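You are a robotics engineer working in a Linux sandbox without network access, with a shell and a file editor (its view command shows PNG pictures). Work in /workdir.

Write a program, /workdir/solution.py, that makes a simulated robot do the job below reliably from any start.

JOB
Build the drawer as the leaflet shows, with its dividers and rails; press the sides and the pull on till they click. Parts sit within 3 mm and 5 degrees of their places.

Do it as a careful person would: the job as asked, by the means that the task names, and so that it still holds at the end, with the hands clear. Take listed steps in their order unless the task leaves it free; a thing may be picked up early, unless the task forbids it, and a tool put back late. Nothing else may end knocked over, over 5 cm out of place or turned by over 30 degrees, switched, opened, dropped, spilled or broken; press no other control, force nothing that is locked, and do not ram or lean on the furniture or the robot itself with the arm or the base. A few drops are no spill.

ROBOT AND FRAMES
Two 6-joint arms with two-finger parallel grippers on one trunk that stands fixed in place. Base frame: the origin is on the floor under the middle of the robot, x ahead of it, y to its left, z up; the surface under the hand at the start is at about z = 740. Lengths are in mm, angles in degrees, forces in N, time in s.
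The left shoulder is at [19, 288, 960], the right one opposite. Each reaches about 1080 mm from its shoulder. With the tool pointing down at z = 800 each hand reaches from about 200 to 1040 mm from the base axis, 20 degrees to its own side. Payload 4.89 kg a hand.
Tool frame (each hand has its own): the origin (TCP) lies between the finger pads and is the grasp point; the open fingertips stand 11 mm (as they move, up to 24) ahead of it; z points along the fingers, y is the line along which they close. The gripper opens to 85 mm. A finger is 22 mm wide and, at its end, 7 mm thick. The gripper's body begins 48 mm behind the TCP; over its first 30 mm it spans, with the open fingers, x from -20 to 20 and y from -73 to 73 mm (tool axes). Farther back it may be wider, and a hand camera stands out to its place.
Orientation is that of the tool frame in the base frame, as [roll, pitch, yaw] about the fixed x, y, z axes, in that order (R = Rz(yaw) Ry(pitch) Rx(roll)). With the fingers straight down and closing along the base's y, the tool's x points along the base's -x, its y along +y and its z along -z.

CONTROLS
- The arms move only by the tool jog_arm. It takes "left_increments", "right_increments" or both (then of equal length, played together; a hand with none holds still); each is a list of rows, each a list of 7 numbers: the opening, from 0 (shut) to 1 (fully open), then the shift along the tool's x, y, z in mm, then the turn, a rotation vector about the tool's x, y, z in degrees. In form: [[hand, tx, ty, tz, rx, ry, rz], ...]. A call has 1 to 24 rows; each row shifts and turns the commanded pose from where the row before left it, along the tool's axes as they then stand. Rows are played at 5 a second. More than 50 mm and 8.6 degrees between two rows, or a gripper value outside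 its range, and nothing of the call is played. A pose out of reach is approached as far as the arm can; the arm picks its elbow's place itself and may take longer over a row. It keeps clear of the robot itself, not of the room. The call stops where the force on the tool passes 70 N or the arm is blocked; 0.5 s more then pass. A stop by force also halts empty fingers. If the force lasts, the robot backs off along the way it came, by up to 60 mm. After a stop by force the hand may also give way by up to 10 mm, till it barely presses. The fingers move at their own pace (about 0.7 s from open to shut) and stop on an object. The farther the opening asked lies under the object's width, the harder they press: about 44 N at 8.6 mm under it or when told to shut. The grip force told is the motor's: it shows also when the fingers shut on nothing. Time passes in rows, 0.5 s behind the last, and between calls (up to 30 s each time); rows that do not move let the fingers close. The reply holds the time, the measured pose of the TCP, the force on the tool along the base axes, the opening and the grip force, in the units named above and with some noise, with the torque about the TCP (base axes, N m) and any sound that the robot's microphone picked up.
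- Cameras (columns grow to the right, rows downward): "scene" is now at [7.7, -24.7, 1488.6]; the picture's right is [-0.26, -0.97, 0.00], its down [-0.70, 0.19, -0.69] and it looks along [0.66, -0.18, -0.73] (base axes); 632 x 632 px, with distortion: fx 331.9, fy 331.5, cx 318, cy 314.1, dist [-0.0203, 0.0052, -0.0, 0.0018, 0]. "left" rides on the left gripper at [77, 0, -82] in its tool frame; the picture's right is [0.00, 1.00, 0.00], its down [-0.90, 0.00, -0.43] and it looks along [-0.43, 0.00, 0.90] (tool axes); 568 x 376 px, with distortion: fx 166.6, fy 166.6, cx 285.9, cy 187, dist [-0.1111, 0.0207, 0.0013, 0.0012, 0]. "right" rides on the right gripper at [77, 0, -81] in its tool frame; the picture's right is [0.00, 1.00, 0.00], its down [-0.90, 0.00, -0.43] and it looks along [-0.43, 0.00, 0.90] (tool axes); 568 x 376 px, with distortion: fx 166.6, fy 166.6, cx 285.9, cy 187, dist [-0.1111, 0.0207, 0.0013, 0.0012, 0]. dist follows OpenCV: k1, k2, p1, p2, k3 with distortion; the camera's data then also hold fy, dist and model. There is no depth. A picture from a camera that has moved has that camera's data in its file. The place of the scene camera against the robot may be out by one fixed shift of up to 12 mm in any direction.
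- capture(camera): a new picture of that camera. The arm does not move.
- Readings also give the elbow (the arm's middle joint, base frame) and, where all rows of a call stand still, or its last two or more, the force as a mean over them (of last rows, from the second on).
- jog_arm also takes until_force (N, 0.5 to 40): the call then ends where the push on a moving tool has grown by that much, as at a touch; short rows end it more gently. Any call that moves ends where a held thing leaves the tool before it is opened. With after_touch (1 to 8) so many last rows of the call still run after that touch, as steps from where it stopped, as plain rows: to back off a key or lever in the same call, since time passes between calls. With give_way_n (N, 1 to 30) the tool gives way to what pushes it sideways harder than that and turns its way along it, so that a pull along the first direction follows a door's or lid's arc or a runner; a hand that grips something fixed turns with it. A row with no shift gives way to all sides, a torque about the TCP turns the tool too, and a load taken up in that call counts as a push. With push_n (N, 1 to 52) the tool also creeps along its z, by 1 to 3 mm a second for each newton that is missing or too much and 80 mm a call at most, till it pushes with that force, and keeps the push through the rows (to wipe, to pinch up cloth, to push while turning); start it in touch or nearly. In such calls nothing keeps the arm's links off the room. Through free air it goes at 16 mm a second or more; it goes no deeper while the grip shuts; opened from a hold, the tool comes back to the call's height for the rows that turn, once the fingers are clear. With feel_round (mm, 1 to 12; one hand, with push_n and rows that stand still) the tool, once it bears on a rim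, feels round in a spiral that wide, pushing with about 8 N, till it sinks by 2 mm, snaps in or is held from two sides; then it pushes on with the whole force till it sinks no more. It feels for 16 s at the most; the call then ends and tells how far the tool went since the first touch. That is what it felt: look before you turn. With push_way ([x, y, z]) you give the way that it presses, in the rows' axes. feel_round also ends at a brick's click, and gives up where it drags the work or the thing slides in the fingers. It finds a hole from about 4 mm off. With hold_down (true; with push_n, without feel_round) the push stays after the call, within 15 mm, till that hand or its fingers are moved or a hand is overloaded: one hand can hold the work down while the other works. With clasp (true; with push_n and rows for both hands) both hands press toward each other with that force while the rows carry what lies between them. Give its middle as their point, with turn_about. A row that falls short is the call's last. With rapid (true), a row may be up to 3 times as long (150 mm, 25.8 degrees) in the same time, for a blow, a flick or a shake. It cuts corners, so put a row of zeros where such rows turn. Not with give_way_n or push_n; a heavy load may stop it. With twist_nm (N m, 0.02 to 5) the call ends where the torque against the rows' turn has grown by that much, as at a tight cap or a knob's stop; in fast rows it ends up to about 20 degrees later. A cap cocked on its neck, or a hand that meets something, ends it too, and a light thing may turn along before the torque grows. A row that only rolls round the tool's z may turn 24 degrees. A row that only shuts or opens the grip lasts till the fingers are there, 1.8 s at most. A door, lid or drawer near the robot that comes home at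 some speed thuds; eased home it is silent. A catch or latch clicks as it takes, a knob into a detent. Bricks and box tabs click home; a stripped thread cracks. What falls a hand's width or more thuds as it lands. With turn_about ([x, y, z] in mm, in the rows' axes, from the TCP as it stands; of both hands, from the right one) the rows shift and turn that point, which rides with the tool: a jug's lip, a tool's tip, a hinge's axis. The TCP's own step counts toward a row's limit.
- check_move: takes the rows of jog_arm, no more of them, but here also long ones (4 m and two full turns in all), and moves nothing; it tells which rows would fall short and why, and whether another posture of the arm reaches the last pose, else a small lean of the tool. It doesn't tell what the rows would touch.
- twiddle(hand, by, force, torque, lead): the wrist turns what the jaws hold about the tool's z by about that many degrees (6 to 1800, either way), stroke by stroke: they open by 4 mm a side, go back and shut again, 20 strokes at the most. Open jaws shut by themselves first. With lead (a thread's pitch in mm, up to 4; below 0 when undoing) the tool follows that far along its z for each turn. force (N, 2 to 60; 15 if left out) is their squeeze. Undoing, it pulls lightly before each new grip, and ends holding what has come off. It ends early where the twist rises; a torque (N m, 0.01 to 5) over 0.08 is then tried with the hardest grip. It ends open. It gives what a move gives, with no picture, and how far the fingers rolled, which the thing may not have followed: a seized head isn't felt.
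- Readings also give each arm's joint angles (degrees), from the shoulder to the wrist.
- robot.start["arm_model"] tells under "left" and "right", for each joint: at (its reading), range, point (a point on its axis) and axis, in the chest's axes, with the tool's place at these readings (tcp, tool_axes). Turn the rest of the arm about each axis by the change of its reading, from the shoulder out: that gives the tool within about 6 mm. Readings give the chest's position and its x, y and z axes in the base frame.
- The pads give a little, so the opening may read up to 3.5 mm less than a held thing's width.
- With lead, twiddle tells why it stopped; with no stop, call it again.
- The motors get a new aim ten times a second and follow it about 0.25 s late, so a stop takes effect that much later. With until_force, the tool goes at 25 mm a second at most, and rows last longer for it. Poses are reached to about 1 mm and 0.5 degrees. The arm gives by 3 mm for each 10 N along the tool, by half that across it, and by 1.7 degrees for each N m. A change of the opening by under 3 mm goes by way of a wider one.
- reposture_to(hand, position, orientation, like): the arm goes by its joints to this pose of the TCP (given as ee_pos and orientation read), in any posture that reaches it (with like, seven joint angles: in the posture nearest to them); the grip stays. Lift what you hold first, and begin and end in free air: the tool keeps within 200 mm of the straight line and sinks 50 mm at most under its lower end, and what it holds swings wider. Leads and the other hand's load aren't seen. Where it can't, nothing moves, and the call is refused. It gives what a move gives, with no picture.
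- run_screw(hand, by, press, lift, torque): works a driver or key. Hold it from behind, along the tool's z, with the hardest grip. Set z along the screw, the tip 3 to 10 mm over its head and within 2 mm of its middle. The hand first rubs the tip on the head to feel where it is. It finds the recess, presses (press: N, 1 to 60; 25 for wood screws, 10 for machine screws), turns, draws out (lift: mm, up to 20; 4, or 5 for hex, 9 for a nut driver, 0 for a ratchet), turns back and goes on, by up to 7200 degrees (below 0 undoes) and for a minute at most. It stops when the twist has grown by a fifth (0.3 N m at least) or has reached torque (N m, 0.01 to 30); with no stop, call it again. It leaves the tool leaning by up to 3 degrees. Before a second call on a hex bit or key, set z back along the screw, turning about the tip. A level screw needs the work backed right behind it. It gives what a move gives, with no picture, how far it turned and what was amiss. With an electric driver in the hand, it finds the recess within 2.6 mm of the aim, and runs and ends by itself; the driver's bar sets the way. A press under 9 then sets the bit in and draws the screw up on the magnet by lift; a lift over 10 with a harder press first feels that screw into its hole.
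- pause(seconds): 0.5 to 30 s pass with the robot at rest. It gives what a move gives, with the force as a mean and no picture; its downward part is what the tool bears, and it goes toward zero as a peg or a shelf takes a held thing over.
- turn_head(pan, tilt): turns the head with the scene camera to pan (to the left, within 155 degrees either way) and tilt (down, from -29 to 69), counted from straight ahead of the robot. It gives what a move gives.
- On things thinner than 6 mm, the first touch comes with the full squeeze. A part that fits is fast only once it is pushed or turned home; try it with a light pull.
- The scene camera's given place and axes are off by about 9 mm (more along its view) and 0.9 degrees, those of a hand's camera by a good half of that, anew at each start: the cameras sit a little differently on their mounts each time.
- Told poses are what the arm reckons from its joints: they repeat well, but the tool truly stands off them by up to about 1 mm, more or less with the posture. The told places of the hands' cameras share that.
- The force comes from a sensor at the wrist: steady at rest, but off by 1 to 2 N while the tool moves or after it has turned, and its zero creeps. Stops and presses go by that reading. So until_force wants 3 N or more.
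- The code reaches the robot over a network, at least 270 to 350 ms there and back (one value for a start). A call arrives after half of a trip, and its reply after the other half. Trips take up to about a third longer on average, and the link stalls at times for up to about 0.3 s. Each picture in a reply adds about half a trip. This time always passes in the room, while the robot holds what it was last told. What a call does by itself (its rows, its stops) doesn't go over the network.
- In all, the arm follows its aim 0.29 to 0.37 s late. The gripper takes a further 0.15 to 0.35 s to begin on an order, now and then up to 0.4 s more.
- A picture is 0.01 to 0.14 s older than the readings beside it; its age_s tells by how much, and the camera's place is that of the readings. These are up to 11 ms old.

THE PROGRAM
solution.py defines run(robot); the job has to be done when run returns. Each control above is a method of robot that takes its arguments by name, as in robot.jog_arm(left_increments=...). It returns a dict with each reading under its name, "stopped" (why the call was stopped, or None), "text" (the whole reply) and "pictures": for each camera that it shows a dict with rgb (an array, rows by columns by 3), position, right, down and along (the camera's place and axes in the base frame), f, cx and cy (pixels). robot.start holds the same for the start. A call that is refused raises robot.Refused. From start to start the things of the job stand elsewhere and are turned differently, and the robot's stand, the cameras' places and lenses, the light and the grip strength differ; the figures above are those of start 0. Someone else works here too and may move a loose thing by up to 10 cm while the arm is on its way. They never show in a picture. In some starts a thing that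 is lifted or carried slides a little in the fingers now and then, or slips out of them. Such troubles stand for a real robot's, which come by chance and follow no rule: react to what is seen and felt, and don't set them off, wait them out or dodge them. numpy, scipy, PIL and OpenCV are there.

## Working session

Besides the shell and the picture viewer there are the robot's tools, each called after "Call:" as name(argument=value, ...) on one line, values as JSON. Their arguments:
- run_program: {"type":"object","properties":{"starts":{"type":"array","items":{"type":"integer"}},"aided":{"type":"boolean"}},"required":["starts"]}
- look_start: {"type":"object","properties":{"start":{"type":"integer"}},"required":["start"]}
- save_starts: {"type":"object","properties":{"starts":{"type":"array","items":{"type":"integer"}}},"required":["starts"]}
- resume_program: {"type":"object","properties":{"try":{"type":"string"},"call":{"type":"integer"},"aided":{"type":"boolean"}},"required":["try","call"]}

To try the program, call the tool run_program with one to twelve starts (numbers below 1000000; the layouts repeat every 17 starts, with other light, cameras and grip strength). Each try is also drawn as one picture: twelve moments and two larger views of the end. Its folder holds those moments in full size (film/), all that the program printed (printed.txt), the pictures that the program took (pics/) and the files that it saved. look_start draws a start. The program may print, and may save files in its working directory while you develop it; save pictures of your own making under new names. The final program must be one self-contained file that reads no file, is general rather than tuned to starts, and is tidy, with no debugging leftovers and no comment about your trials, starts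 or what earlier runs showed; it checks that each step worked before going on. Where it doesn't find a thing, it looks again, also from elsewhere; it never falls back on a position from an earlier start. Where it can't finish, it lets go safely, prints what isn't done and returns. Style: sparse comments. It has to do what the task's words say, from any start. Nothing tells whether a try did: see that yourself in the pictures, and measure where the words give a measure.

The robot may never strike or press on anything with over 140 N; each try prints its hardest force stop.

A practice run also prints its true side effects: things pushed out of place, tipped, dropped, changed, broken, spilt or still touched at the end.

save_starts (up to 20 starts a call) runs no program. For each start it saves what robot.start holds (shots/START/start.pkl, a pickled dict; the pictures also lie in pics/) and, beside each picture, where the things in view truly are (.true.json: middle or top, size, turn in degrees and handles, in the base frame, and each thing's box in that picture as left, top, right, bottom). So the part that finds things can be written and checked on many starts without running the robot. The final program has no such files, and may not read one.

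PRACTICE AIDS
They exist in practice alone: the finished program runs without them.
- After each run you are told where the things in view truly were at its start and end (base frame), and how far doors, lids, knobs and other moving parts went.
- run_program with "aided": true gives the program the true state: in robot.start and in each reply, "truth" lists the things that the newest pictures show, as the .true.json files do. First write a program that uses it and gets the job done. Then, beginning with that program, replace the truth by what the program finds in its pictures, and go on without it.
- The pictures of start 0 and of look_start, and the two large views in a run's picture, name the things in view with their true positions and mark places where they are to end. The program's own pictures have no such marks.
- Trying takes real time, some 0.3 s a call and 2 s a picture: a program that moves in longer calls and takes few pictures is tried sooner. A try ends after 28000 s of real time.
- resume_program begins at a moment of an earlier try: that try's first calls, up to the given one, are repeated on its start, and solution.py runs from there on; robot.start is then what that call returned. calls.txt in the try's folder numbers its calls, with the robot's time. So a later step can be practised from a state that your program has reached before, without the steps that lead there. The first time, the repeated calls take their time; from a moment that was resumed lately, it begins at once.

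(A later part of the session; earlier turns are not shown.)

```bash
cd /workdir; cat dev/src/30_plan.py dev/src/40_job.py
```

```text
@functools.cache
def gripper_points(gap):
    """Points filling the hand, its fingers and its camera, in the tool's frame."""
    boxes = [around(83, 17, 0, 17, -114, -80), around(0, 42, 0, 42, -100, -80), around(0, 20, 0, 24, -80, -48)]
    levels = -88, -66, -22, -15, 12, 24
    widths = 68, max(66, gap / 2 + 31), gap / 2 + 30, gap / 2 + 13, gap / 2 + 13, gap / 2 + 8
    for z, side in itertools.product({*levels, *range(-84, 24, 4)}, (1, -1)):
        half_x = 11 if z > -15 else 19
        boxes.append((-half_x, half_x, side * gap / 2, side * np.interp(z, levels, widths), z, z))
    spots = lambda a, b: np.linspace(a, b, int(np.ceil(abs(b - a) / 8)) + 1)
    grids = [np.meshgrid(*[spots(*ends) for ends in np.reshape(box, (3, 2))]) for box in boxes]
    return np.concatenate([np.stack(grid, -1).reshape(-1, 3) for grid in grids])


def touches(points, things, margin):
    return any(within(thing.pose.inv()(points), thing.shape.boxes, margin).any() for thing in things)


def clamped(kind, pose):
    """A part's pose in the tool's frame as the shut pads leave it: centred and, unless it is squat, flat against them."""
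    x, y = unit(pose.R[:, 0] * [1, 0, 1]), np.array([0.0, np.sign(pose.R[1, 1]), 0.0])
    if kind.shape.size[1] > kind.shape.size[2]:
        y = unit(pose.R[:, 1] - x * (x @ pose.R[:, 1]))
    R = np.stack([x, y, np.cross(x, y)], 1)
    return Pose(pose.p * [1, 0, 1] + (0, R[1, 2] * kind.shape.size[2] / 2, 0), R)


@dataclass(eq=False)
class Hold:
    """grip: the tool in the part's frame. place: where the part goes, in the drawer."""
    arm: Arm
    thing: Thing
    grip: Pose
    place: Pose
    gap: float


def grips(kind, mount):
    """Ways to take a part of this kind as (cost, the tool in the part's frame, opening), the handiest first."""
    width, height = kind.shape.size[1:]
    leans = 0, 8, -8, 16, -16, 24, -24, 32, -32
    result = []
    for way, offset, pitch, roll, (depth, play, tight) in itertools.product(
            (0, 180), np.arange(-kind.slack, kind.slack + 1, 10), leans, leans[:5] if kind.flat else (0,),
            ((20, 20, 0.0), (14, 16, 1.0), (9, 13, 2.5))):
        grip = Pose((offset, 0, -depth), turn((roll, 0, 0)) @ turn((0, pitch, 0)) @ turn((0, 0, way)) @ DOWN) * Pose((0, 0, -12))
        if kind.flat:
            grip = grip.raised(3 - height - grip(gripper_points(width + play))[:, 2].min())
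        x, _, z = grip.inv()((kind.mark * (1 if way else -1), 0, 0)) - mount.p
        blind = np.degrees(np.arctan2(x, z)) > 20
        cost = 2.0 * abs(offset) / (kind.slack + 1) + 0.12 * abs(pitch) + 0.4 * abs(roll) + 3 * blind + tight
        result.append((cost, grip, width + play))
    return sorted(result, key=lambda way: way[0])


def plan(step, things, arms, drawer, others):
    """The handiest hold by which an arm can both take one of the things and set it in its place."""
    kind, best = step.kind, (np.inf, None)
    places = [step.place, step.place * HALF_TURN] if kind.either_way else [step.place]
    for cost, grip, gap in grips(kind, arms[0].mount):
        if cost >= best[0]:
            break
        held = clamped(kind, grip.inv()).inv()
        shut, fingers = held(gripper_points(kind.shape.size[1] + 3)), gripper_points(gap)
        if within(shut, kind.shape.boxes[:1]).any() or within(shut, kind.shape.boxes[1:], 3).any():
            continue
        for arm, thing, place in itertools.product(arms, things, places):
            take, put = thing.pose * grip, drawer.pose * place * held
            total = cost + sum(arm.strain(pose) for pose in (take, take.raised(50), put, put.raised(step.entries[0] + 30)))
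            around_it = [other for other in others if other is not thing]
            if total < best[0] and not touches(take(fingers), around_it, 3) and not touches(put(fingers), around_it, 3):
                best = total, Hold(arm, thing, grip, place, gap)
    return best[1]


def lookout(arm, worker, tool, part, others):
    """Where the idle hand best stands to see the face of a part that the worker's tool holds at this pose."""
    target, busy, best = part((0, 0, -30)), worker.shadow(tool), (np.inf, None)
    for bearing, way, (far, high, lean) in itertools.product(
            range(0, 360, 10), (90, -90), ((270, 190, 15), (320, 220, 15), (380, 230, 22))):
        out = turn((0, 0, bearing))[:, 0]
        pose = aimed((0, 0, 0), bearing + way, -lean * out[:2])
        pose = pose.shifted(target + far * out + high * UP - pose(arm.mount.p))
        apart = np.linalg.norm(arm.shadow(pose)[:, None] - busy, axis=2).min()
        cost = arm.strain(pose) + far / 100 + 4 * (out @ part.R[:, 0]) ** 4 + 60 / max(apart - 170, 1e-3)
        if cost < best[0] and not touches(pose(gripper_points(85)), others, 30):
            best = cost, pose
    return best[1]


LEVEL = (10, 10, 0, 0, 0, 3)
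SWAY = (0.4, 0.4, 0.6, 0.06, 0.06, 0.06)


class Job:
    def __init__(self, robot):
        self.robot = robot
        self.arms = [Arm(robot, side) for side in ("left", "right")]
        self.active = self.bench = self.drawer = self.grey = None
        self.loose, self.built = [], []
        self.todo = list(LEAFLET)

    @property
    def assembly(self):
        return [self.drawer, *self.built]

    @property
    def standing(self):
        return self.assembly + [thing for thing in self.loose if thing.parent is None]

    @property
    def observer(self):
        return next(arm for arm in self.arms if arm is not self.active)

    def height(self, hanging=25):
        """Where the hand travels so that what hangs below it clears everything."""
        return max(thing.pose.p[2] for thing in self.standing) + hanging + 25

    def use(self, arm):
        if self.active not in (None, arm):
            self.active.park()
        self.active = arm

    def shade(self, views, bottom):
        spots = bottom.pose([(x, y, 0) for x in (-80, 0, 80) for y in (-70, -10, 70)])
        seen = np.concatenate([view.colours(spots, self.built) for view in views])
        return np.median(seen, 0) + 4 if len(seen) else np.full(3, 150.0)

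    def find_bottom(self, views, area, half, cell):
        for pose in outlines(views[:1], area, half, BOTTOM.tops[0], BOTTOM.shape.size, 6, cell):
            ways = [pose * Pose.flat(0, 0, 0, yaw) for yaw in (0, 90, 180, 270)]
            scores = [greenness(views, way) for way in ways]
            if max(scores) > 0.08:
                return Thing(BOTTOM, ways[np.argmax(scores)])
        return None

    def glance(self):
        return View(self.robot.capture(camera="scene")["pictures"]["scene"])

    def overview(self):
        for arm in self.arms:
            arm.park()
        pan, tilt = self.robot.start["head pan, tilt"]
        for aside in (0, 20, -20):
            if aside:
                self.robot.turn_head(pan=pan + aside, tilt=tilt)
            view = self.glance()
            ahead = view.pose.p + view.pose.R[:, 2] * (TABLE - view.pose.p[2]) / view.pose.R[2, 2]
            pose = outlines([view], Pose(ahead), (800, 800), TABLE, BENCH.shape.size, 1, 14.0)[0]
            self.bench = Thing(BENCH, pose if pose.R[:, 1] @ pose.p < 0 else pose * HALF_TURN)
            fit([view], [self.bench], {self.bench: LEVEL}, reaches=(6, 4, 3))
            self.drawer = self.find_bottom([view], self.bench.pose, (500, 340), 5.0)
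            if self.drawer:
                break
        else:
            raise Trouble("the drawer's bottom is nowhere to be seen")
        for arm in self.arms:
            arm.bench = self.bench

    def calibrate(self, arm):
        """Finds how the hand's camera truly sits, from views of the bottom at several turns of the wrist."""
        middle = self.drawer.pose.p
        bearing = arm.posture(aimed(middle, 0))[1]
        axes = turn((0, 0, bearing))
        views = [arm.look_from(middle + axes @ offset, bearing + roll, axes[:2, 0] * lean) for offset, roll, lean in (
            ((-30, 0, 340), 0, 0), ((0, 60, 255), -100, 0), ((30, -70, 370), -140, 0), ((-130, 0, 295), 0, 22),
            ((0, -60, 265), 100, 0), ((-40, 70, 370), 140, 0))]
        bottom = self.find_bottom(views, self.drawer.pose, (230, 230), 3.0)
        if not bottom:
            raise Trouble("the drawer's bottom is not where it was seen")
        fit(views, [bottom], {bottom: LEVEL, arm.camera: (4, 4, 6, 0.5, 0.5, 0.5)}, reaches=(9, 6, 4, 3, 2, 1.5, 1))
        if min(support([view], bottom) for view in views) < 0.45:
            raise Trouble("the views of the bottom disagree")
        self.drawer.local, self.grey = bottom.local, self.shade(views, bottom)
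        return views

    def survey(self, first=False):
        views = []
        for arm, side in zip(self.arms, (1, -1)):
            self.use(arm)
            arm.opening = 1.0
            if first:
                views += self.calibrate(arm)
            for along, depth, height in ((130, -60, 350), (260, 230, 370), (440, 130, 380), (330, 0, 330)):
                views.append(arm.look_from(self.bench.pose((side * along, depth, height)), self.bench.pose.yaw - 90))
        self.loose = []
        for kind in PARTS:
            count = sum(step.kind is kind for step in self.todo)
            if count:
                self.loose += find(kind, count, views, self.bench.pose, (600, 340), self.standing, self.grey)

    def still_there(self, thing, views, fresh, least):
        others = [other for other in self.standing if other is not thing]
        before = thing.pose
        fit(views, [thing], {thing: (4, 4, 0, 0, 0, 1.5)}, others, reaches=(4, 2.5, 1.5, 1))
        return np.linalg.norm(thing.pose.p - before.p) < 8 and max(support([view], thing, others) for view in fresh) > least

    def take(self, hold):
        """Grips the part and lifts it; tells whether it was where it had been seen."""
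        arm, thing = hold.arm, hold.thing
        self.use(arm)
        arm.opening = 1.0
        yaw = yaw_and_lean(thing.pose * hold.grip)[0]
        eyes = [thing.pose.p + turn((0, 0, yaw)) @ (-40, aside, 250) for aside in (-110, 110)]
        views = [arm.look_from(eye, yaw) for eye in sorted(eyes, key=lambda eye: np.linalg.norm(eye - arm.aim.p))]
        if not self.still_there(thing, views, views, 0.38):
            return False
        arm.opening = hold.gap / 85
        arm.travel((thing.pose * hold.grip).raised(50), self.height())
        views.append(arm.look())
        if not self.still_there(thing, views, views[-1:], 0.15):
            return False
        above = arm.aim
        if not arm.feel(thing.pose * hold.grip, 10):
            arm.go(above)
            return False
        arm.grip(0, 7)
        if abs(arm.gap - thing.shape.size[1] + 1) > 3.5:
            arm.grip(hold.gap)
            arm.go(above)
            return False
        thing.local, thing.parent = clamped(thing.kind, arm.pose.inv() * thing.pose), Frame.HOLDING
        arm.go(arm.aim.raised(48), step=12)
        return True

    def watch(self, hold, views):
        """Looks with both hands, and fits the drawer and the held part to what they see."""
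        thing, own, side = hold.thing, hold.arm.look(), self.observer.look()
        side.hand, side.holder, side.screens = self.post, own.hand, [Thing(HAND, Pose(), own.hand)]
        views.append(own)
        free = {self.drawer: LEVEL, self.post: (3, 3, 3, 0.3, 0.3, 0.3), **{view.hand: SWAY for view in views}}
        priors = {self.post: side.tool, **{view.hand: view.tool for view in views}}
        fit([*views, side], self.assembly, free, [thing], reaches=(5, 3, 2, 1.5, 1), priors=priors)
        return own, side

    def line_up(self, hold, views):
        """Looks, and gives the pose of the tool at which the held part sits in its place."""
        thing = hold.thing
        own, side = self.watch(hold, views)
        before, tries = thing.local, []
        for slide, pitch in itertools.product((0, 4, -4, 8, 12), (0, 2, -2, 4, -4, 6, -6)):
            thing.local = Pose((0, 0, slide), turn((0, pitch, 0))) * before
            tries.append((support([side], thing, self.assembly, 2.5) - 0.001 * (abs(slide) + 2 * abs(pitch)), thing.local))
        fits = []
        for local in [before] + [local for _, local in sorted(tries, key=lambda pair: -pair[0])[:3]]:
            thing.local = local
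            fit([own, side], [thing], {thing: (3, 1, 3, 2 if thing.kind is PULL else 0.1, 2, 1)}, self.assembly, (4, 2.5, 1.5, 1))
            fits.append((sum(support([view], thing, self.assembly) for view in (own, side)), thing.local))
        thing.local = max(fits, key=lambda pair: pair[0])[1]
        self.seen = own, side
        return own.tool * own.hand.local.inv() * self.drawer.pose * hold.place * thing.local.inv()

    def above(self, hold, seat):
        """How far the higher end of the held part stands above its place."""
        ends = hold.thing.local(row((-0.5, 0.5)) * hold.thing.shape.size)
        return (hold.arm.pose(ends) - seat(ends))[:, 2].max()

    def insert(self, step, hold, seat):
        """Lowers the part past every edge that may catch it, and down to its place."""
        arm = hold.arm
        for entry in step.entries:
            for radius in (1.2, 1.6, 2.0, 2.5):
                if arm.feel(seat.raised(entry + 2.5), 12):
                    arm.stir(seat.raised(entry + 2.5), 8.5, radius, 14)
                seat = self.line_up(hold, [])
                if self.above(hold, seat) < entry - 3:
                    break
                arm.go(arm.aim.raised(16), step=8)
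                arm.go(seat.raised(entry + 8), step=8)
                seat = self.line_up(hold, [])
            else:
                raise Trouble(f"the {hold.thing.kind.name} does not go in")
        arm.feel(seat.raised(4), 12)
        arm.feel(seat.raised(-8), 10, 1.5)

    def set_in(self, step, hold):
        arm, thing, entry = hold.arm, hold.thing, step.entries[0]
        seat = self.drawer.pose * hold.place * thing.local.inv()
        height = self.height(thing.shape.size[2] + 15)
        aside = hold.place.p * [1, 1, 0] @ self.drawer.pose.R.T
        aside = seat.R[:, 1] * -np.sign(seat.R[:, 1] @ aside + 1e-6) * 50
        arm.travel(arm.leaned(seat.shifted(aside + UP * max(height - seat.p[2], entry + 50))), height)
        views = [arm.look()]
        fit(views, self.assembly, {self.drawer: LEVEL}, [thing], reaches=(5, 3, 2, 1.5))
        seat = self.drawer.pose * hold.place * thing.local.inv()
        arm.travel(seat.raised(entry + 30), arm.aim.p[2])
        post = lookout(self.observer, arm, seat, (self.drawer.pose * hold.place).raised(entry), self.standing)
        self.observer.travel(post, TABLE + 260)
        self.post = Frame(self.observer.pose)
        seat = self.line_up(hold, views)
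        arm.go(seat.raised(entry + 8))
        seat = self.line_up(hold, views)
        arm.sounds.clear()
        self.insert(step, hold, seat)
        if step.clicks and not arm.sounds:
            arm.feel(arm.aim.raised(-8), 20, 1.0)
        seat = self.line_up(hold, [])
        arm.play([arm.pose.raised(0.1)])
        arm.grip(hold.gap)
        thing.parent, thing.local = self.drawer, hold.place
        self.loose.remove(thing)
        self.built.append(thing)
        arm.go(arm.aim.raised(50), step=17)
        arm.look()
        self.observer.look()
        if step.clicks and not arm.sounds:
            self.press(arm, thing)
        self.observer.park()

    def press(self, arm, thing):
        """Presses on the part's top with shut fingers."""
        yaw, lean = yaw_and_lean(arm.aim)
        spot = aimed((thing.pose * Pose((0, 11 if thing.kind is PULL else 0, 0))).p, yaw).raised(24)
        arm.go(arm.leaned(spot.raised(25)))
        arm.grip(0)
        for force in (25, 40):
            if not arm.sounds:
                arm.feel(arm.aim.raised(-40), force, 2.0)
        arm.go(arm.aim.raised(40))

    def build(self, step):
        for attempt in range(2):
            if attempt:
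                self.survey()
            things = [thing for thing in self.loose if thing.kind is step.kind]
            hold = plan(step, things, self.arms, self.drawer, self.standing)
            if hold and self.take(hold):
                return self.set_in(step, hold)
        raise Trouble(f"the {step.kind.name} could not be taken")

    def work(self):
        self.overview()
        self.survey(first=True)
        while self.todo:
            self.build(self.todo[0])
            self.todo.pop(0)
        self.active.park()


def run(robot):
    job = Job(robot)
    try:
        job.work()
    except Trouble as trouble:
        print(trouble)
```

```bash
cd /workdir; cat dev/src/90_dev.py dev/trace.py dev/ed.py dev/ld.py dev/lg.sh dev/t4.py dev/t7.py
```

```text
# ---- development logging ----
import pickle, time, traceback, os
np.set_printoptions(suppress=True, precision=2, linewidth=200)
LOG = open('log.txt', 'w'); SHOTS = []; STATE = {'tag': '', 'job': None, 'calls': 0}
def note(*a): print(*a, file=LOG, flush=True)
def six(P): return np.r_[P.p, turn_of(P.R)]
def xyw(P): return np.r_[P.p, P.yaw].round(1)
class Spy:
    def __init__(s, r): s.r = r; s.start = r.start; s.Refused = r.Refused
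    def __getattr__(s, name):
        def call(**k):
            t0 = time.time(); r = getattr(s.r, name)(**k); STATE['calls'] += 1; STATE[name] = STATE.get(name, 0) + time.time() - t0
            if name == 'capture': STATE['pic'] = dict(r['pictures'][k['camera']], side=k['camera'], truth=r.get('truth'), call=STATE['calls'])
            elif name == 'jog_arm':
                h = 'left' if 'left_increments' in k else 'right'; rows = k[h + '_increments']
                extra = [l for l in r['text'].split('\n') if not l.startswith(('left_', 'right_', 'chest', 'head pan', 'time_s'))]
                opts = {a: b for a, b in k.items() if not a.endswith('increments')}
                if r['stopped'] or any(w in r['text'] for w in ('heard', 'out of reach', 'slid', 'slip')):
                    note('   jog', STATE['calls'], h[0], len(rows), opts, np.array(r[h + '_ee_pos']), 'F', np.array(r[h + '_force']), 'T', np.array(r[h + '_wrist_torque']), 'gap', r[h + '_finger_gap'], ' / '.join(extra)[:260])
            return r
        return call
_vi = View.__init__
def _view(s, picture, arm=None):
    _vi(s, picture, arm); j = STATE['job']; s.n = len(SHOTS)
    SHOTS.append(dict(STATE['pic'], gap=s.gap, tag=STATE['tag'], mount=arm and (arm.mount.p, arm.mount.R), camera=arm and (arm.camera.local.p, arm.camera.local.R),
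                      things=[(t.kind.name, 'hand' if t.parent is Frame.HOLDING else 'drawer' if t.parent else None, t.local.p, t.local.R) for t in ([j.drawer] if j.drawer else []) + j.built + j.loose]))
View.__init__ = _view
def traced(cls, name, after):
    f = getattr(cls, name)
    def g(*a, **k):
        t0 = time.time(); old = STATE['tag']; STATE['tag'] = name
        try: r = f(*a, **k)
        except Trouble as e: note(name, 'TROUBLE', e); raise
        finally: STATE['tag'] = old
        after(r, time.time() - t0, *a, **k); return r
    setattr(cls, name, g)
def pr(P): return P.p, P.R
_build = Job.build; STATES = {}
def build(j, step, *a):
    row = lambda t: (t.kind.name, *pr(t.local))
    STATES[STATE['calls']] = dict(start=START[0], todo=len(j.todo), bench=pr(j.bench.local), grey=j.grey, drawer=pr(j.drawer.local), built=[row(t) for t in j.built], loose=[row(t) for t in j.loose], active=j.active and j.active.side,
        arms=[dict(mount=pr(a.mount), camera=pr(a.camera.local), aim=pr(a.aim), opening=a.opening, gap=a.gap) for a in j.arms], scene=getattr(j, 'scene', None) and pr(j.scene.local))
    note('STEP', step.kind.name, 'call', STATE['calls']); pickle.dump(STATES, open('states.pkl', 'wb'))
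    return _build(j, step, *a)
Job.build = build; START = []
def restore(j, S):
    kinds = {k.name: k for k in PARTS}; th = lambda r: Thing(kinds[r[0]], Pose(*r[1:]))
    j.todo = LEAFLET[-S['todo']:]; j.bench = Thing(BENCH, Pose(*S['bench'])); j.grey = S['grey']; j.drawer = Thing(BOTTOM, Pose(*S['drawer']))
    j.built = [th(r) for r in S['built']]; j.loose = [th(r) for r in S['loose']]
    if S.get('scene'): j.scene.local = Pose(*S['scene'])
    for t in j.built: t.parent = j.drawer
    for a, d in zip(j.arms, S['arms']):
        a.mount = Pose(*d['mount']); a.camera.local = Pose(*d['camera']); a.aim = a.pose = Pose(*d['aim']); a.opening = d['opening']; a.gap = d['gap']; a.bench = j.bench
        if a.side == S['active']: j.active = a
exec(open('/workdir/dev/trace.py').read())
_run = run
def run(robot):
    _ji = Job.__init__; spy = Spy(robot); S = None
    if robot.start['time_s'] > 1:
        cfg = {}; exec(open('/workdir/dev/resume.py').read(), cfg)
        S = pickle.load(open('/workdir/runs/%s/states.pkl' % cfg['RUN'], 'rb'))[cfg['CALL']]; spy.start = S['start']; STATE['calls'] = cfg['CALL']
        Job.overview = lambda j: None; _sv = Job.survey
        Job.survey = lambda j, *a, first=False, **k: None if first else _sv(j, *a, **k)
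        exec(cfg.get('PATCH', ''), globals())
    START.append(spy.start)
    def ji(s, r):
        STATE['job'] = s; _ji(s, r)
        if S: restore(s, S)
    Job.__init__ = ji; t0 = time.time()
    try: _run(spy)
    except Exception: note(traceback.format_exc()); print('CRASH', traceback.format_exc()[-600:])
    note('END', STATE['calls'], 'calls', len(SHOTS), 'shots', round(time.time() - t0), 's', 'jog %.0f capture %.0f' % (STATE.get('jog_arm', 0), STATE.get('capture', 0))); pickle.dump(SHOTS, open('shots.pkl', 'wb'))
traced(Job,'overview',lambda r,t,j: note('overview bench',xyw(j.bench.pose),'bottom',xyw(j.drawer.pose),'%.0fs'%t))
traced(Job,'calibrate',lambda r,t,j,a: note('calib',a.side,six(a.mount.inv()*a.camera.local),xyw(j.drawer.pose),np.array([support([v],j.drawer) for v in r]),'%.0fs'%t))
traced(Job,'survey',lambda r,t,j,*a,**k: note('survey','; '.join('%s %s'%(x.kind.name,xyw(x.pose).round().astype(int)) for x in j.loose),'%.0fs'%t))
traced(Job,'still_there',lambda r,t,j,x,V,*a: note('  there',r,'#%d'%V[-1].n,xyw(x.pose),np.array([support([v],x,[o for o in j.standing if o is not x]) for v in V]),'like %.2f'%likeness(V,x,[o for o in j.standing if o is not x],j.grey)))
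traced(Job,'take',lambda r,t,j,h: note('take',h.thing.kind.name,r,h.arm.side,'grip',h.grip.p,yaw_and_lean(h.grip),'gap',h.gap,h.arm.gap,'held',six(Pose(R=DOWN)*h.thing.local),'F',h.arm.force,'call',STATE['calls'],'%.0fs'%t))
traced(Job,'set_in',lambda r,t,j,s,h: note('set',s.kind.name,r,'call',STATE['calls'],'%.0fs'%t))

def true_off(t,v):
    nm={'left side':'left drawer side','right side':'right drawer side','back':'drawer back','front':'drawer front','rail':'gallery rail','pull':'edge pull'}.get(t.kind.name,t.kind.name)
    P=t.seen(v); c=P((0,{'left side':-3,'right side':3,'front':8}.get(t.kind.name,0),-t.shape.size[2]/2))
    for x in (SHOTS[-1]['truth'] or [])+(SHOTS[-2]['truth'] or []):
        if x['name']==nm and np.linalg.norm(x['centre']-c)<30: return 'true dz %.1f h %d/%.1f'%(x['centre'][2]-c[2],x['foot_top_z'][1]-x['foot_top_z'][0]-t.shape.size[2],abs(P.R[2,0])*t.shape.size[0])
    return ''
def _lu(r,t,j,h,V):
    o,s=j.seen; x=h.thing; d=(j.drawer.pose*h.place).inv()*x.seen(o)
    sup=lambda v: (lambda a:a.sum()/(len(a)+10))(np.concatenate([agreement([v],b,[x,*j.assembly]) for b in j.assembly]))
    note('  line #%d'%o.n,'D',xyw(j.drawer.pose)[[0,1,3]],'s %.2f %.2f %.2f %.2f'%(sup(o),sup(s),support([o],x,j.assembly),support([s],x,j.assembly)),'held',six(Pose(R=DOWN)*x.local)[:3].round(1),'%.1f'%np.degrees(np.arcsin(x.local.R[2,0])),'off',six(d).round(1),true_off(x,o))
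traced(Job,'line_up',_lu)
traced(Job,'insert',lambda r,t,j,s,h,seat: note('  insert above seat %.1f'%(h.arm.pose.p[2]-seat.p[2]),'F',h.arm.force,h.arm.sounds,'call',STATE['calls']))
traced(Job,'press',lambda r,t,j,a,x: note('  press',a.sounds))
def sub(f,a,b):
    s=open(f).read(); assert s.count(a)==1,(f,a,s.count(a)); open(f,'w').write(s.replace(a,b))
def between(f,a,b,new):
    s=open(f).read(); i=s.index(a); j=s.index(b,i) if b else len(s); open(f,'w').write(s[:i]+new+s[j:])
H,VI,PA,A,P,J,D=['/workdir/dev/src/'+n+'.py' for n in('00_head','10_vision','15_parts','20_arm','30_plan','40_job','90_dev')]
import sys,glob,pickle,json,time,types,numpy as np,cv2
sys.path.insert(0,'/workdir/dev')
from cam import save,grid,gam,ruled
np.set_printoptions(suppress=True,linewidth=200,precision=2)
for f in sorted(glob.glob('/workdir/dev/src/[0-8]*.py')): exec(compile(open(f).read(),f,'exec'))
def start_of(n): return pickle.load(open(f'/workdir/shots/{n%17}/start.pkl','rb'))
def arms_of(st):
    R=types.SimpleNamespace(start=st); return {s:Arm(R,s) for s in('left','right')}
def load(run,n):
    arms=arms_of(start_of(n)); V=[]
    for p in pickle.load(open(f'/workdir/runs/{run}_start{n}/shots.pkl','rb')):
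        side=p.get('side') or p.get('cam'); a=arms.get(side)
        if a: a.gap=p.get('gap') or p['read'][side+'_finger_gap']
        v=View(p,a); v.raw=p; v.side=side; V.append(v)
    return arms,V
def truth(n):
    T=[]
    for t in json.load(open(f'/workdir/shots/{n%17}/pics/000_scene.true.json'))['things']:
        c=t['centre']; top=t['foot_top_z'][1]; y=t['yaw']; nm=t['name']
        P=Pose.flat(c[0],c[1],top,y)
        if nm=='drawer bottom': T.append(Thing(BOTTOM,P.raised(-12)))
        if nm=='drawer back': T.append(Thing(BACK,P))
        if nm=='drawer front': T.append(Thing(FRONT,P*Pose((0,-8,0))))
        if nm=='cross divider': T.append(Thing(CROSS,P))
        if nm=='long divider': T.append(Thing(LONG,P))
        if nm=='gallery rail': T.append(Thing(RAIL,P*Pose.flat(0,0,0,90)))
        if nm=='edge pull': T.append(Thing(PULL,P))
        if nm=='left drawer side': T.append(Thing(LEFT,P*Pose.flat(-3,0,0,90)))
        if nm=='right drawer side': T.append(Thing(RIGHT,P*Pose.flat(3,0,0,90)))
    return T
def draw(v,things,k=3,box=None,g=.7,others=()):
    im=cv2.resize(gam(np.clip(v.raw['rgb'],0,255),g),None,fx=k,fy=k,interpolation=cv2.INTER_CUBIC)
    for t in things:
        P,uv,al,n=v.outline(t,[*things,*others])
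        for q in uv: cv2.circle(im,tuple(np.round(((q+.5)*k-.5)*16).astype(int)),12,(255,0,255),-1,cv2.LINE_AA,4)
    if box: im=im[box[1]*k:box[3]*k,box[0]*k:box[2]*k]
    return im
def six(P): return np.r_[P.p,turn_of(P.R)]
def calibrated(run,n):
    arms,V=load(run,n)
    for s in('left','right'):
        W=[v for v in V if v.side==s][:6]; a=arms[s]; b=truth(n)[0]
        if W: fit(W,[b],{b:(10,10,0,0,0,3),a.camera:(4,4,6,.5,.5,.5)},reaches=(9,6,4,3,2,1.5,1))
    return arms,V,b
def dims(jobs,make,x,reaches=(3,2,1.5,1,1),sig=1.5):
    """jobs: (views, thing, free, others); make(**x) -> Shape, or list of Shapes matching jobs"""
    names=list(x); x0=np.array([x[k] for k in names],float); x=x0.copy()
    def shapes(x):
        s=make(**dict(zip(names,x))); return s if isinstance(s,list) else [s]*len(jobs)
    for reach in reaches:
        S=shapes(x); D=[]
        for k in range(len(x)):
            for e in(1e-3,-1e-3):
                S2=shapes(x+e*np.eye(len(x))[k])
                if all(len(a.points)==len(b.points) for a,b in zip(S,S2)):break
            Dk=[]
            for a,b in zip(S,S2):
                from scipy.spatial import cKDTree
                d,i=cKDTree(b.points).query(a.points); Dk.append(np.where(d[:,None]<.01,(b.points[i]-a.points)/e,0))
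            D.append(Dk)
        A=np.eye(len(x))/sig**2; g=-(x-x0)/sig**2
        for j,(W,t,free,others) in enumerate(jobs):
            t.shape=S[j]
            if free: fit(W,[t],free,others,reaches=(reach,))
            from scipy.spatial import cKDTree
            tree=cKDTree(t.shape.points)
            for v in W:
                P,uv,al,n=v.outline(t,others)
                if not len(P): continue
                off,cl=v.edges(uv,al,n,reach); i=tree.query(t.seen(v).inv()(P))[1]
                J=np.stack([((v.project(P+.1*D[k][j][i]@t.seen(v).R.T)-uv)*n).sum(1)/.1 for k in range(len(x))],1)
                w=cl/(1+(2*off/reach)**2)**2
                A+=J.T@(J*w[:,None]); g+=J.T@(w*off)
        x=x+np.linalg.solve(A,g)
    sd=np.sqrt(np.diag(np.linalg.inv(A)))*.5
    print('  '.join(f'{k}={v:.2f}({s:.2f})' for k,v,s in zip(names,x,sd)))
    for j,S in zip(jobs,shapes(x)): j[1].shape=S
KINDS={k.name:k for k in (BOTTOM,*PARTS)}
def shots(run,n):
    arms=arms_of(start_of(n)); V=[]; S=pickle.load(open(f'/workdir/runs/{run}_start{n}/shots.pkl','rb'))
    for p in S:
        a=arms.get(p['side'])
        if a: a.gap=p['gap']; a.mount=Pose(*p['mount']); a.camera.local=Pose(*p['camera'])
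        v=View(p,a); v.raw=p; v.side=p['side']; v.tag=p['tag']; V.append(v)
    return arms,V
def things_at(v):
    T=[]
    for name,par,p,R in v.raw['things']:
        t=Thing(KINDS[name],Pose(p,R)); t.parent={'hand':Frame.HOLDING,'drawer':T[0] if T else None,None:None}[par]; T.append(t)
    return T
NAMES={'left side':'left drawer side','right side':'right drawer side','back':'drawer back','front':'drawer front','cross divider':'cross divider','long divider':'long divider','rail':'gallery rail','pull':'edge pull','bottom':'drawer bottom'}
def true_of(V,i,t):
    c=t.seen(V[i])((0,0,-t.shape.size[2]/2))
    for k in (i,i+1):
        L=[x for x in (V[k].raw['truth'] if k<len(V) else None) or [] if x['name']==NAMES[t.kind.name] and np.linalg.norm(np.array(x['centre'])-c)<40]
        if L: return L[0]
sed -E -e 's/(left|right) joints allow a turn[^/]*//; s/stopped in row/row/; s/\{.until_force.: /{/; s/the force on the tool changed by as much as was asked.*/FORCE/; s/\((left|right) hand\)://; s/  */ /g; s/\[ /[/g; s/ \]/]/g; s/array//; s/ sway \[[^]]*\]//' /workdir/runs/$1/log.txt | cut -c1-${2:-200}
exec(open('/workdir/dev/ld.py').read())
BEN={0:(812,-228,0),1:(830,-210,0),2:(820,-210,0),3:(840,-170,0),4:(860,-220,-1),5:(850,-160,1),6:(900,-150,0),7:(895,-205,0),8:(900,-275,0)}
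for n in range(17):
    arms=list(arms_of(start_of(n)).values()); T=truth(n); b=T[0]
    if n in BEN:
        for a in arms: a.bench=Thing(BENCH,Pose.flat(*BEN[n][:2],740,BEN[n][2]+90))
    out=[];t0=time.time()
    for st in LEAFLET:
        L=[t for t in T if t.kind is st.kind and t.parent is None]
        if not L: out.append('??'); continue
        h=plan(st,L,arms,b,T)
        if h is None: out.append('NONE'); t=L[0]; t.parent=b; t.local=st.place; continue
        y,l=yaw_and_lean(h.grip); out.append('%s%d/%d%s'%(h.arm.side[0],(h.grip*Pose((0,0,12))).p[0],round(l[0]),('/r%d'%l[1] if abs(l[1])>1 else '')+{20:'',16:'*',13:'**'}[round(h.gap-st.kind.shape.size[1])]))
        h.thing.parent=b; h.thing.local=h.place
    print(n,' '.join(out),round(time.time()-t0))
exec(open('/workdir/dev/ld.py').read())
BEN={0:(812,-228,0),1:(830,-210,0),2:(820,-210,0),3:(840,-170,0),4:(860,-220,-1),5:(850,-160,1),6:(900,-150,0),7:(895,-205,0),8:(900,-275,0)}
for n in (0,3,4,7,8,11):
    arms=list(arms_of(start_of(n)).values()); T=truth(n); b=T[0]
    if n in BEN:
        for a in arms: a.bench=Thing(BENCH,Pose.flat(*BEN[n][:2],740,BEN[n][2]+90))
    out=[];t0=time.time()
    for st in LEAFLET:
        L=[t for t in T if t.kind is st.kind and t.parent is None]
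        h=plan(st,L,arms,b,T)
        if h is None: continue
        h.thing.parent=b; h.thing.local=h.place; o=[a for a in arms if a is not h.arm][0]; tool=b.pose*h.place*h.grip; part=(b.pose*h.place).raised(st.entries[0])
        p=lookout(o,h.arm,tool,part,T); d=p(o.mount.p)-part.p
        out.append('%s:%d/%d/%d/%d'%(o.side[0],np.degrees(np.arctan2(d[1],d[0])),np.hypot(*d[:2]),np.degrees(np.arccos(abs(unit(d*[1,1,0])@part.R[:,0]))),np.linalg.norm(o.shadow(p)[:,None]-h.arm.shadow(tool),axis=2).min()))
    print(n,' '.join(out),round(time.time()-t0))
```

View /workdir/start0/pics/000_scene.png

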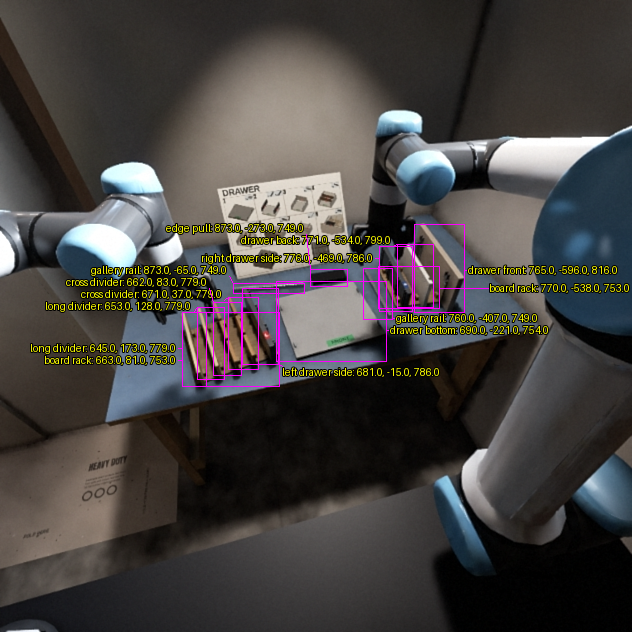

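```bash
cd /workdir; ls runs/015_start11 runs/015_start11/film; cat runs/015_start11/printed.txt | head; sh dev/lg.sh 015_start11 170 | head -150
```

```text
runs/015_start11:
calls.txt
film
film.png
log.txt
pics
printed.txt
shots.pkl
solution.py
states.pkl

runs/015_start11/film:
00_0s.png
01_31s.png
02_59s.png
03_98s.png
04_188s.png
05_268s.png
06_339s.png
07_469s.png
08_647s.png
09_850s.png
10_944s.png
11_1061s.png
overview bench [861.5 483.5 740. 134.6] bottom [751.1 353.4 756. 35.6] 17s
calib left [-6.32 0.06 -4.01 0.26 -0.49 -0.1] [725.5 348.3 756. 34.7] [0.74 0.71 0.76 0.75 0.73 0.75] 33s
calib right [3.81 0.56 9.28 0.26 -0.32 0.03] [726.1 349.6 756. 34.6] [0.79 0.73 0.69 0.75 0.71 0.74] 29s
survey front [981 144 883 44]; back [932 194 849 44]; left side [553 498 824 48]; right side [889 239 824 44]; cross divider [516 532 809 -132]; cross divider [482 563 80
STEP left side call 46
 there True #23 [553.8 497.6 824. 47.7] [0.58 0.62] like 0.78
 there True #24 [553.5 497.9 824. 47.8] [0.54 0.65 0.74] like 0.37
take left side True left grip [0. 0. -8.] (0.0, ([0., 0.])) gap 34.0 14.0 held [-0.07 0. 7.2 0. 0.2 0.] F [-0.6 1.1 -3.5] call 56 34s
 line #26 D [725.7 348.9 34.7] s 0.68 0.72 0.61 0.64 held [-0.3 0.4 7.7] 0.3 off [-0.4 0.1 42.7 0. 0. -0.1] true dz -0.2 h 1/0.1
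 line #28 D [725.7 348.8 34.7] s 0.67 0.66 0.62 0.62 held [-0.4 0.5 7.6] 0.2 off [-0.4 0. 19.8 -0. -0.1 -0.1] true dz -0.3 h 0/0.6
 line #30 D [725.9 349.1 34.7] s 0.67 0.69 0.64 0.59 held [-0.4 0.6 7.] 0.1 off [-0. 0.6 6.8 -0.1 0.1 0.] true dz 0.7 h 0/0.2
 jog 72 l 8 {10} [620.3 275.8 823.7] F [-0.2 -0.7 -2.9] T [0.09 0. -0.06] gap 14.0 / heard: snap / row 7 FORCE
 insert above seat 0.3 F [-0.2 -0.7 -2.9] ['snap'] call 72
 line #32 D [726.1 349.2 34.7] s 0.71 0.70 0.63 0.66 held [-0.4 0.6 7.5] -0.0 off [0.3 0.6 0.2 -0.1 -0. -0.1] true dz 0.3 h 0/0.2
set left side None call 80 72s
STEP right side call 80
 there True #37 [889.5 238.8 824. 43.8] [0.64 0.56] like 0.73
 there True #38 [889.4 239. 824. 43.7] [0.64 0.56 0.55] like 0.44
take right side True left grip [0. 0. -8.] (0.0, ([0., 0.])) gap 34.0 14.0 held [0.84 0. 7.7 0. 0.1 0.] F [-0.1 0.2 -2.4] call 89 23s
 line #40 D [725.4 348.8 34.7] s 0.62 0.71 0.59 0.62 held [0.6 0.4 8.6] -0.1 off [-0.8 -0.2 42. -0.1 -0.1 0.1] true dz -0.5 h 1/0.5
 line #42 D [725.3 348.7 34.7] s 0.60 0.70 0.57 0.59 held [0.4 0.3 8.4] -0.1 off [0. -0.3 20.1 -0.1 -0.2 0.] true dz 0.4 h 0/0.9
 line #44 D [724.4 347.9 34.5] s 0.63 0.68 0.56 0.51 held [0.5 0.6 7.6] -0.2 off [1.2 -1. 5.5 -0.1 0.2 0.2] true dz 1.0 h 1/0.9
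 jog 105 l 8 {10} [831.2 419.7 823.3] F [1.8 2.7 -3.6] T [-0.16 -0.12 -0.02] gap 14.0 / heard: snap / row 8 FORCE
 insert above seat 0.2 F [1.8 2.7 -3.6] ['snap'] call 105
 line #46 D [724. 347.3 34.4] s 0.61 0.73 0.58 0.57 held [0.5 0.7 7.5] -0.1 off [0.5 -1.7 -0.9 0. -0.1 0.3] true dz 1.4 h 0/0.3
set right side None call 113 71s
STEP back call 113
 there True #51 [932.4 194.1 849. 43.7] [0.67 0.68] like 0.89
 there True #52 [932.1 194.2 849. 43.8] [0.67 0.65 0.76] like 0.81
take back True left grip [-20. 0. -8.] (0.0, ([0., 0.])) gap 32.0 12.0 held [19.97 0. 7.67 0. 0.1 0.] F [0. -0.3 -1.7] call 122 18s
 line #54 D [724.8 346.8 34.6] s 0.64 0.69 0.64 0.68 held [19.7 1. 7.6] 0.4 off [-0.6 1.1 104.8 -0.1 0.3 0.2] true dz 0.2 h 0/1.3
 line #56 D [724.7 347. 34.6] s 0.66 0.68 0.62 0.73 held [19.8 1.2 7.7] 0.4 off [-0.3 -0.2 83.1 0.1 -0.1 -0.3] true dz -0.1 h 2/0.3
 line #58 D [724.8 347.4 34.6] s 0.66 0.69 0.62 0.72 held [19.7 1. 7.9] 0.4 off [0.1 -0. 70.2 0.2 0.1 0.2] true dz -0.2 h 0/0.3
 jog 139 l 8 {10} [645.6 428.1 848.6] F [1.1 1.3 -0.7] T [0.02 0.21 0.02] gap 12.0 / row 7 FORCE
 insert above seat 0.3 F [1.1 1.3 -0.7] [] call 139
 line #60 D [725.1 347.5 34.6] s 0.62 0.69 0.47 0.73 held [19.7 0.8 8.9] 0.9 off [0.2 -0.2 0.9 0. 0.4 0.1] true dz -0.9 h 0/1.7
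set back None call 148 67s
STEP cross divider call 148
 there True #65 [481.9 562. 809. -132.1] [0.67 0.73] like 0.77
 there True #66 [481.8 562.1 809. -132.2] [0.69 0.7 0.7] like 0.78
take cross divider True left grip [20. 0. -8.] (180.0, ([0., 0.])) gap 28.0 8.0 held [19.92 0. 8.03 0.15 -0. -180.] F [-0.2 -0.7 -2.7] call 157 18s
 line #68 D [725.5 346.6 34.5] s 0.69 0.65 0.54 0.68 held [19.7 1. 8.3] 0.1 off [-0.4 -1.5 105.1 -0. 0.3 -0.] true dz -0.1 h 1/1.5
 line #70 D [725.5 346.7 34.5] s 0.67 0.67 0.56 0.69 held [19.7 1. 8.4] 0.0 off [0.4 0.3 83.4 0.1 -0.2 -0.] true dz -0.4 h 1/0.9
 line #72 D [725.5 347.1 34.5] s 0.66 0.67 0.59 0.71 held [19.6 0.9 8.3] 0.2 off [-0.3 -0.2 69.7 -0.1 0.1 0.1] true dz 0.3 h 0/0.5
 jog 174 l 8 {10} [690.8 362.1 807.9] F [0.6 -0.6 -0.3] T [0.16 0.06 0.03] gap 8.0 / row 7 FORCE
 insert above seat -0.0 F [0.6 -0.6 -0.3] [] call 174
 line #74 D [724.9 347.2 34.6] s 0.64 0.66 0.45 0.65 held [19.9 1. 9.5] 0.2 off [-0.5 0.2 0.6 -0.1 0.1 -0.] true dz -0.6 h 0/0.4
set cross divider None call 183 86s
STEP cross divider call 183
 there True #79 [516.1 531.1 809. -132.1] [0.62 0.67] like 0.93
 there True #80 [516. 531.2 809. -132.2] [0.63 0.66 0.69] like 0.85
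take cross divider True left grip [20. 0. -8.] (180.0, ([0., 0.])) gap 28.0 8.0 held [20.74 0. 7.33 0.16 -0. -180.] F [-0.3 -1.2 -0.8] call 192 20s
 line #82 D [725.4 346.8 34.5] s 0.68 0.69 0.58 0.69 held [20.8 0.6 8.5] 0.0 off [-0.7 -1. 106.3 0.1 0.3 0.1] true dz -0.3 h 1/1.1
 line #84 D [725.4 346.9 34.5] s 0.67 0.68 0.58 0.63 held [20.9 0.7 8.4] -0.0 off [-0.3 0.5 83.3 -0.1 -0.1 0.1] true dz -0.3 h 0/0.4
 line #86 D [725.4 346.9 34.5] s 0.65 0.66 0.59 0.70 held [20.9 0.7 8.5] 0.0 off [0.1 -0.3 70. -0. 0. -0.1] true dz -0.0 h 0/0.0
 jog 208 l 8 {10} [737.2 292.4 808.2] F [-0.1 -0.6 0.2] T [0.08 0. 0.01] gap 8.0 / row 7 FORCE
 insert above seat 0.4 F [-0.1 -0.6 0.2] [] call 208
 line #88 D [724.9 347. 34.6] s 0.60 0.68 0.45 0.65 held [20.6 0.8 8.] 0.3 off [0.2 -0.1 -0.2 -0. 0.3 -0.2] true dz 0.2 h 0/1.4
set cross divider None call 216 71s
STEP long divider call 216
 there True #93 [413.8 623.6 809. -132.1] [0.66 0.74] like 0.78
 there True #94 [413.7 623.9 809. -132.2] [0.7 0.7 0.74] like 0.78
take long divider True left grip [20. 0. -8.] (180.0, ([0., 0.])) gap 28.0 8.0 held [20.23 0. 8.07 0.31 -0. -180.] F [-0.5 0.1 -0.5] call 225 19s
 line #96 D [725.5 346.6 34.5] s 0.72 0.76 0.61 0.76 held [19.9 0.6 9.4] 0.1 off [0.7 -1.1 130.5 0. -0.3 -0.3] true dz -0.5 h 1/1.3
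 line #98 D [725.4 346.6 34.5] s 0.69 0.73 0.54 0.78 held [20. 0.6 9.3] 0.1 off [0.3 -0. 108.2 -0.1 0.1 0.3] true dz -1.2 h 1/0.5
 line #100 D [725.4 346.6 34.6] s 0.67 0.72 0.52 0.77 held [20. 0.7 9.4] 0.1 off [-0.4 -0.4 95.3 -0.1 0.2 0.4] true dz -1.3 h 1/0.6
 line #102 D [725.4 346.7 34.6] s 0.62 0.73 0.48 0.77 held [20. 0.8 9.1] 0.1 off [0.1 -0.3 55. -0. -0.3 -0.1] true dz -1.0 h 1/1.0
 line #104 D [725.5 346.6 34.6] s 0.57 0.73 0.62 0.79 held [20.1 0.9 8.5] -0.1 off [-0.3 0.3 24.2 -0.1 -0.1 -0.1] true dz -0.2 h 0/0.2
 jog 251 l 8 {10} [685.8 332.5 807.9] F [0.3 -0.7 -0.9] T [0.14 0. -0.02] gap 8.0 / row 8 FORCE
 insert above seat 0.9 F [0.3 -0.7 -0.9] [] call 251
 line #106 D [725.4 346.8 34.6] s 0.52 0.74 0.60 0.75 held [19.5 0.7 8.4] 0.1 off [0.8 0.3 -0.2 -0.2 0. -0.2] true dz 0.2 h 0/0.1
set long divider None call 259 142s
STEP long divider call 259
 there True #111 [447.7 593. 809. -132.2] [0.61 0.76] like 0.88
 there True #112 [447.7 593.1 809. -132.2] [0.61 0.76 0.75] like 0.86
take long divider True left grip [20. 0. -8.] (180.0, ([0., 0.])) gap 28.0 8.0 held [20.57 0. 7.29 0.47 0. 180.] F [-0.2 -0.2 -0.2] call 268 20s
 line #114 D [725.4 346.7 34.6] s 0.72 0.74 0.42 0.72 held [20.5 0.8 8.9] -0.4 off [-0.1 -0.3 131.6 0.1 0.2 0.] true dz -1.6 h 1/0.6
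 line #116 D [725.4 346.7 34.6] s 0.68 0.73 0.44 0.74 held [20.5 0.9 8.6] -0.3 off [-0.1 -0.2 107.5 -0.2 0. 0.] true dz -0.5 h 0/0.0
 line #118 D [725.3 346.6 34.6] s 0.68 0.73 0.39 0.72 held [20.5 0.9 8.5] -0.3 off [-0.4 0.4 95.1 -0.2 -0. 0.] true dz -1.1 h 1/0.0
 line #120 D [725.5 346.7 34.6] s 0.65 0.72 0.46 0.73 held [20.6 1. 8.6] -0.4 off [0.4 0.1 55.8 0.3 0. 0.2] true dz -0.8 h 0/0.1
 line #122 D [725.6 346.5 34.5] s 0.58 0.73 0.57 0.70 held [20.4 0.8 8.6] -0.2 off [0.5 0.6 24.6 -0.2 0.1 -0.4] true dz -0.6 h 0/0.4
 jog 294 l 8 {10} [752.2 377.7 808.2] F [-0.1 -0.7 1.] T [0.32 0.1 0.01] gap 8.0 / row 8 FORCE
 insert above seat 0.7 F [-0.1 -0.7 1.] [] call 294
 line #124 D [725.6 346.8 34.6] s 0.52 0.73 0.55 0.68 held [20.3 0.9 8.4] -0.1 off [-0.4 0.2 0.2 -0.1 0.2 0.1] true dz -0.2 h 0/0.7
set long divider None call 302 112s
STEP front call 302
 there True #129 [980.9 143.4 883. 43.7] [0.64 0.56] like 0.95
 there True #130 [980.5 143.2 883. 43.7] [0.63 0.57 0.64] like 0.91
take front True left grip [-6.36 0. -9.82] (0.0, ([32., 0.])) gap 38.0 18.0 held [9.93 0. 4.11 0. 32.5 0.] F [-0.7 -0.9 -4.7] call 311 24s
 line #132 D [724.4 346.2 34.5] s 0.70 0.66 0.47 0.71 held [10.1 1. 3.7] 33.1 off [0. 1.1 118.8 0. 0.8 -0.3] true dz -0.1 h 2/4.0
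 line #134 D [724.3 346.3 34.5] s 0.69 0.64 0.57 0.76 held [9.3 1. 3.6] 32.6 off [-0.5 -0.5 96.9 0.2 -0.4 0.1] true dz 0.7 h 2/2.0
 line #136 D [724. 346.9 34.4] s 0.70 0.61 0.56 0.74 held [9. 1.1 3.9] 32.6 off [-1.4 0.1 82.9 -0.2 -0.5 0.3] true dz -0.1 h 2/2.4
 line #138 D [724.1 347. 34.4] s 0.70 0.58 0.37 0.72 held [9.3 1.1 4.9] 32.9 off [-0.1 -0.8 67.6 0.1 0.7 0.2] true dz -1.0 h 1/3.9
 jog 333 l 8 {10} [797. 231.9 866.2] F [-0.5 -1.6 -3.2] T [-0.02 -0.21 0.04] gap 18.0 / row 7 FORCE
 insert above seat -1.0 F [-0.5 -1.6 -3.2] [] call 333
 line #140 D [724.3 346.4 34.4] s 0.68 0.70 0.45 0.72 held [9.3 0.8 4.9] 33.3 off [0.6 0.5 -0.1 0.1 0.4 0.1] true dz -0.2 h 0/2.2
set front None call 342 110s
STEP rail call 342
 there True #145 [702. 665.3 758. 133.9] [0.73 0.73] like 0.41
 there True #146 [701.9 665.2 758. 133.8] [0.73 0.72 0.68] like 0.40
take rail True left grip [10. 0. 9.] (180.0, ([0., 0.])) gap 30.0 10.0 held [8.68 0. -8.31 0.16 0. 180.] F [0.9 0.6 -0.8] call 351 18s
 line #148 D [725.5 346.9 34.6] s 0.72 0.79 0.53 0.70 held [9.3 0.1 -7.4] -0.2 off [-0.8 -0.7 63.5 -0.1 0.1 0.3] true dz -0.5 h 1/0.5
 line #150 D [725.5 346.9 34.6] s 0.72 0.78 0.53 0.66 held [9.3 -0. -7.4] -0.1 off [0.1 0.9 41.3 -0.1 0.2 0.2] true dz -0.3 h 1/0.8
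 line #152 D [725.8 346.9 34.6] s 0.70 0.78 0.52 0.64 held [9.3 0. -7.4] -0.1 off [-0.2 -0.3 27.8 -0. -0.4 -0.2] true dz -0.8 h 2/1.5
 line #154 D [725.6 347.1 34.5] s 0.67 0.75 0.53 0.71 held [9.5 0.1 -7.6] -0.2 off [-0.2 -0.3 8.4 -0. -0. 0.2] true dz -0.4 h 0/0.0
 jog 372 l 8 {10} [642. 292.4 868.5] F [0.3 -0.4 0.6] T [-0.01 0.04 0.04] gap 10.0 / row 8 FORCE
 insert above seat 0.8 F [0.3 -0.4 0.6] [] call 372
 line #156 D [725.8 347. 34.5] s 0.67 0.76 0.55 0.71 held [8.7 0.3 -7.7] -0.4 off [0.5 -0.1 0.2 -0.1 -0.2 0.2] true dz -0.2 h 0/0.7
set rail None call 380 83s
STEP rail call 380
 there True #161 [1021.3 366.2 758. -49.] [0.73 0.74] like 0.45
 there True #162 [1021.5 366.4 758. -48.8] [0.74 0.72 0.63] like 0.46
take rail True left grip [-4.88 0. 11.4] (180.0, ([24., 0.])) gap 30.0 10.0 held [1.14 0. -11.62 36.96 -0. -176.16] F [-0.2 -0.2 -0.6] call 390 23s
 line #164 D [724.8 347.4 34.5] s 0.66 0.70 0.52 0.66 held [0.6 -0.1 -12.] 23.9 off [0.9 0. 62.9 0.1 0.1 0.1] true dz 0.1 h 0/0.4
 line #166 D [724.7 347.4 34.6] s 0.64 0.69 0.55 0.67 held [0.7 -0.3 -11.9] 23.8 off [-0.2 0.2 41.2 -0. 0.1 -0.] true dz -0.2 h 0/0.4
 line #168 D [724.7 347.5 34.6] s 0.64 0.68 0.51 0.68 held [0.8 -0.3 -12.2] 23.7 off [-0.1 -0.1 26.9 -0. -0.1 -0.1] true dz 0.1 h 0/0.2
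 line #170 D [724.6 347.3 34.6] s 0.62 0.69 0.51 0.71 held [0.7 -0.4 -12.5] 23.7 off [0.6 0.7 7.4 0.2 -0. -0.1] true dz 0.6 h 0/0.2
 jog 411 l 8 {10} [808.1 401.5 871.4] F [0.2 -0.3 0.6] T [0.06 -0.01 0.] gap 10.0 / row 8 FORCE
 insert above seat 0.2 F [0.2 -0.3 0.6] [] call 411
 line #172 D [724.4 347.4 34.6] s 0.62 0.70 0.53 0.73 held [0.8 -0.5 -12.1] 23.8 off [-0.2 0.8 -0.6 -0. -0.1 -0.1] true dz 0.6 h 0/0.3
set rail None call 419 107s
STEP pull call 419
 there True #177 [871.7 505.8 759. -45.6] [0.8 0.64] like 0.67
 there False #178 [871.7 505.8 759. -45.6] [0.79 0.64 0.1] like 0.67
take pull False left grip [0. 0. 8.] (0.0, ([0., 0.])) gap 66.0 66.4 held [-871.71 505.81 -759. 69.76 -165.93 0.] F [0.5 1.2 3.1] call 426 17s
survey pull [797 572 759 -45] 37s
 there True #188 [796.9 571.9 759. -45.] [0.79 0.77] like 0.57
 there True #189 [796.9 571.8 759. -45.] [0.78 0.77 0.57] like 0.40
take pull True left grip [-4.88 0. 10.4] (0.0, ([24., 0.])) gap 66.0 46.4 held [-0.65 -0.02 -11.34 0.09 24.3 -0.02] F [0.7 0.1 0.3] call 453 26s
 line #191 D [724.6 346.3 34.4] s 0.69 0.73 0.51 0.53 held [-0.4 0.9 -10.5] 24.7 off [0.1 1.6 47.6 -1.3 0.5 0.1] true dz -1.0 h 0/1.0
 line #193 D [724.6 346.4 34.4] s 0.67 0.72 0.51 0.58 held [-0.2 1. -10.8] 24.6 off [0.1 0.3 24.1 -0.1 -0.3 0.4] true dz -0.4 h 2/0.7
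 line #195 D [724.6 346.7 34.4] s 0.66 0.71 0.55 0.68 held [-0.1 1.1 -10.9] 24.6 off [-0.3 -0.1 11.2 0.4 0.1 -0.] true dz -0.5 h 1/0.3
 jog 470 l 8 {10} [804.3 223.2 888.1] F [1. 0.2 1.2] T [-0.09 0.09 0.05] gap 46.4 / heard: snap / row 7 FORCE
 insert above seat 0.6 F [1. 0.2 1.2] ['snap'] call 470
 line #197 D [724.8 346.9 34.5] s 0.66 0.68 0.56 0.64 held [0. 1. -10.9] 24.9 off [0.3 0.1 0.6 -0.2 0.3 -0.1] true dz -0.9 h 0/0.6
set pull None call 479 103s
END 480 calls 201 shots 1830 s jog 1028 capture 313
```

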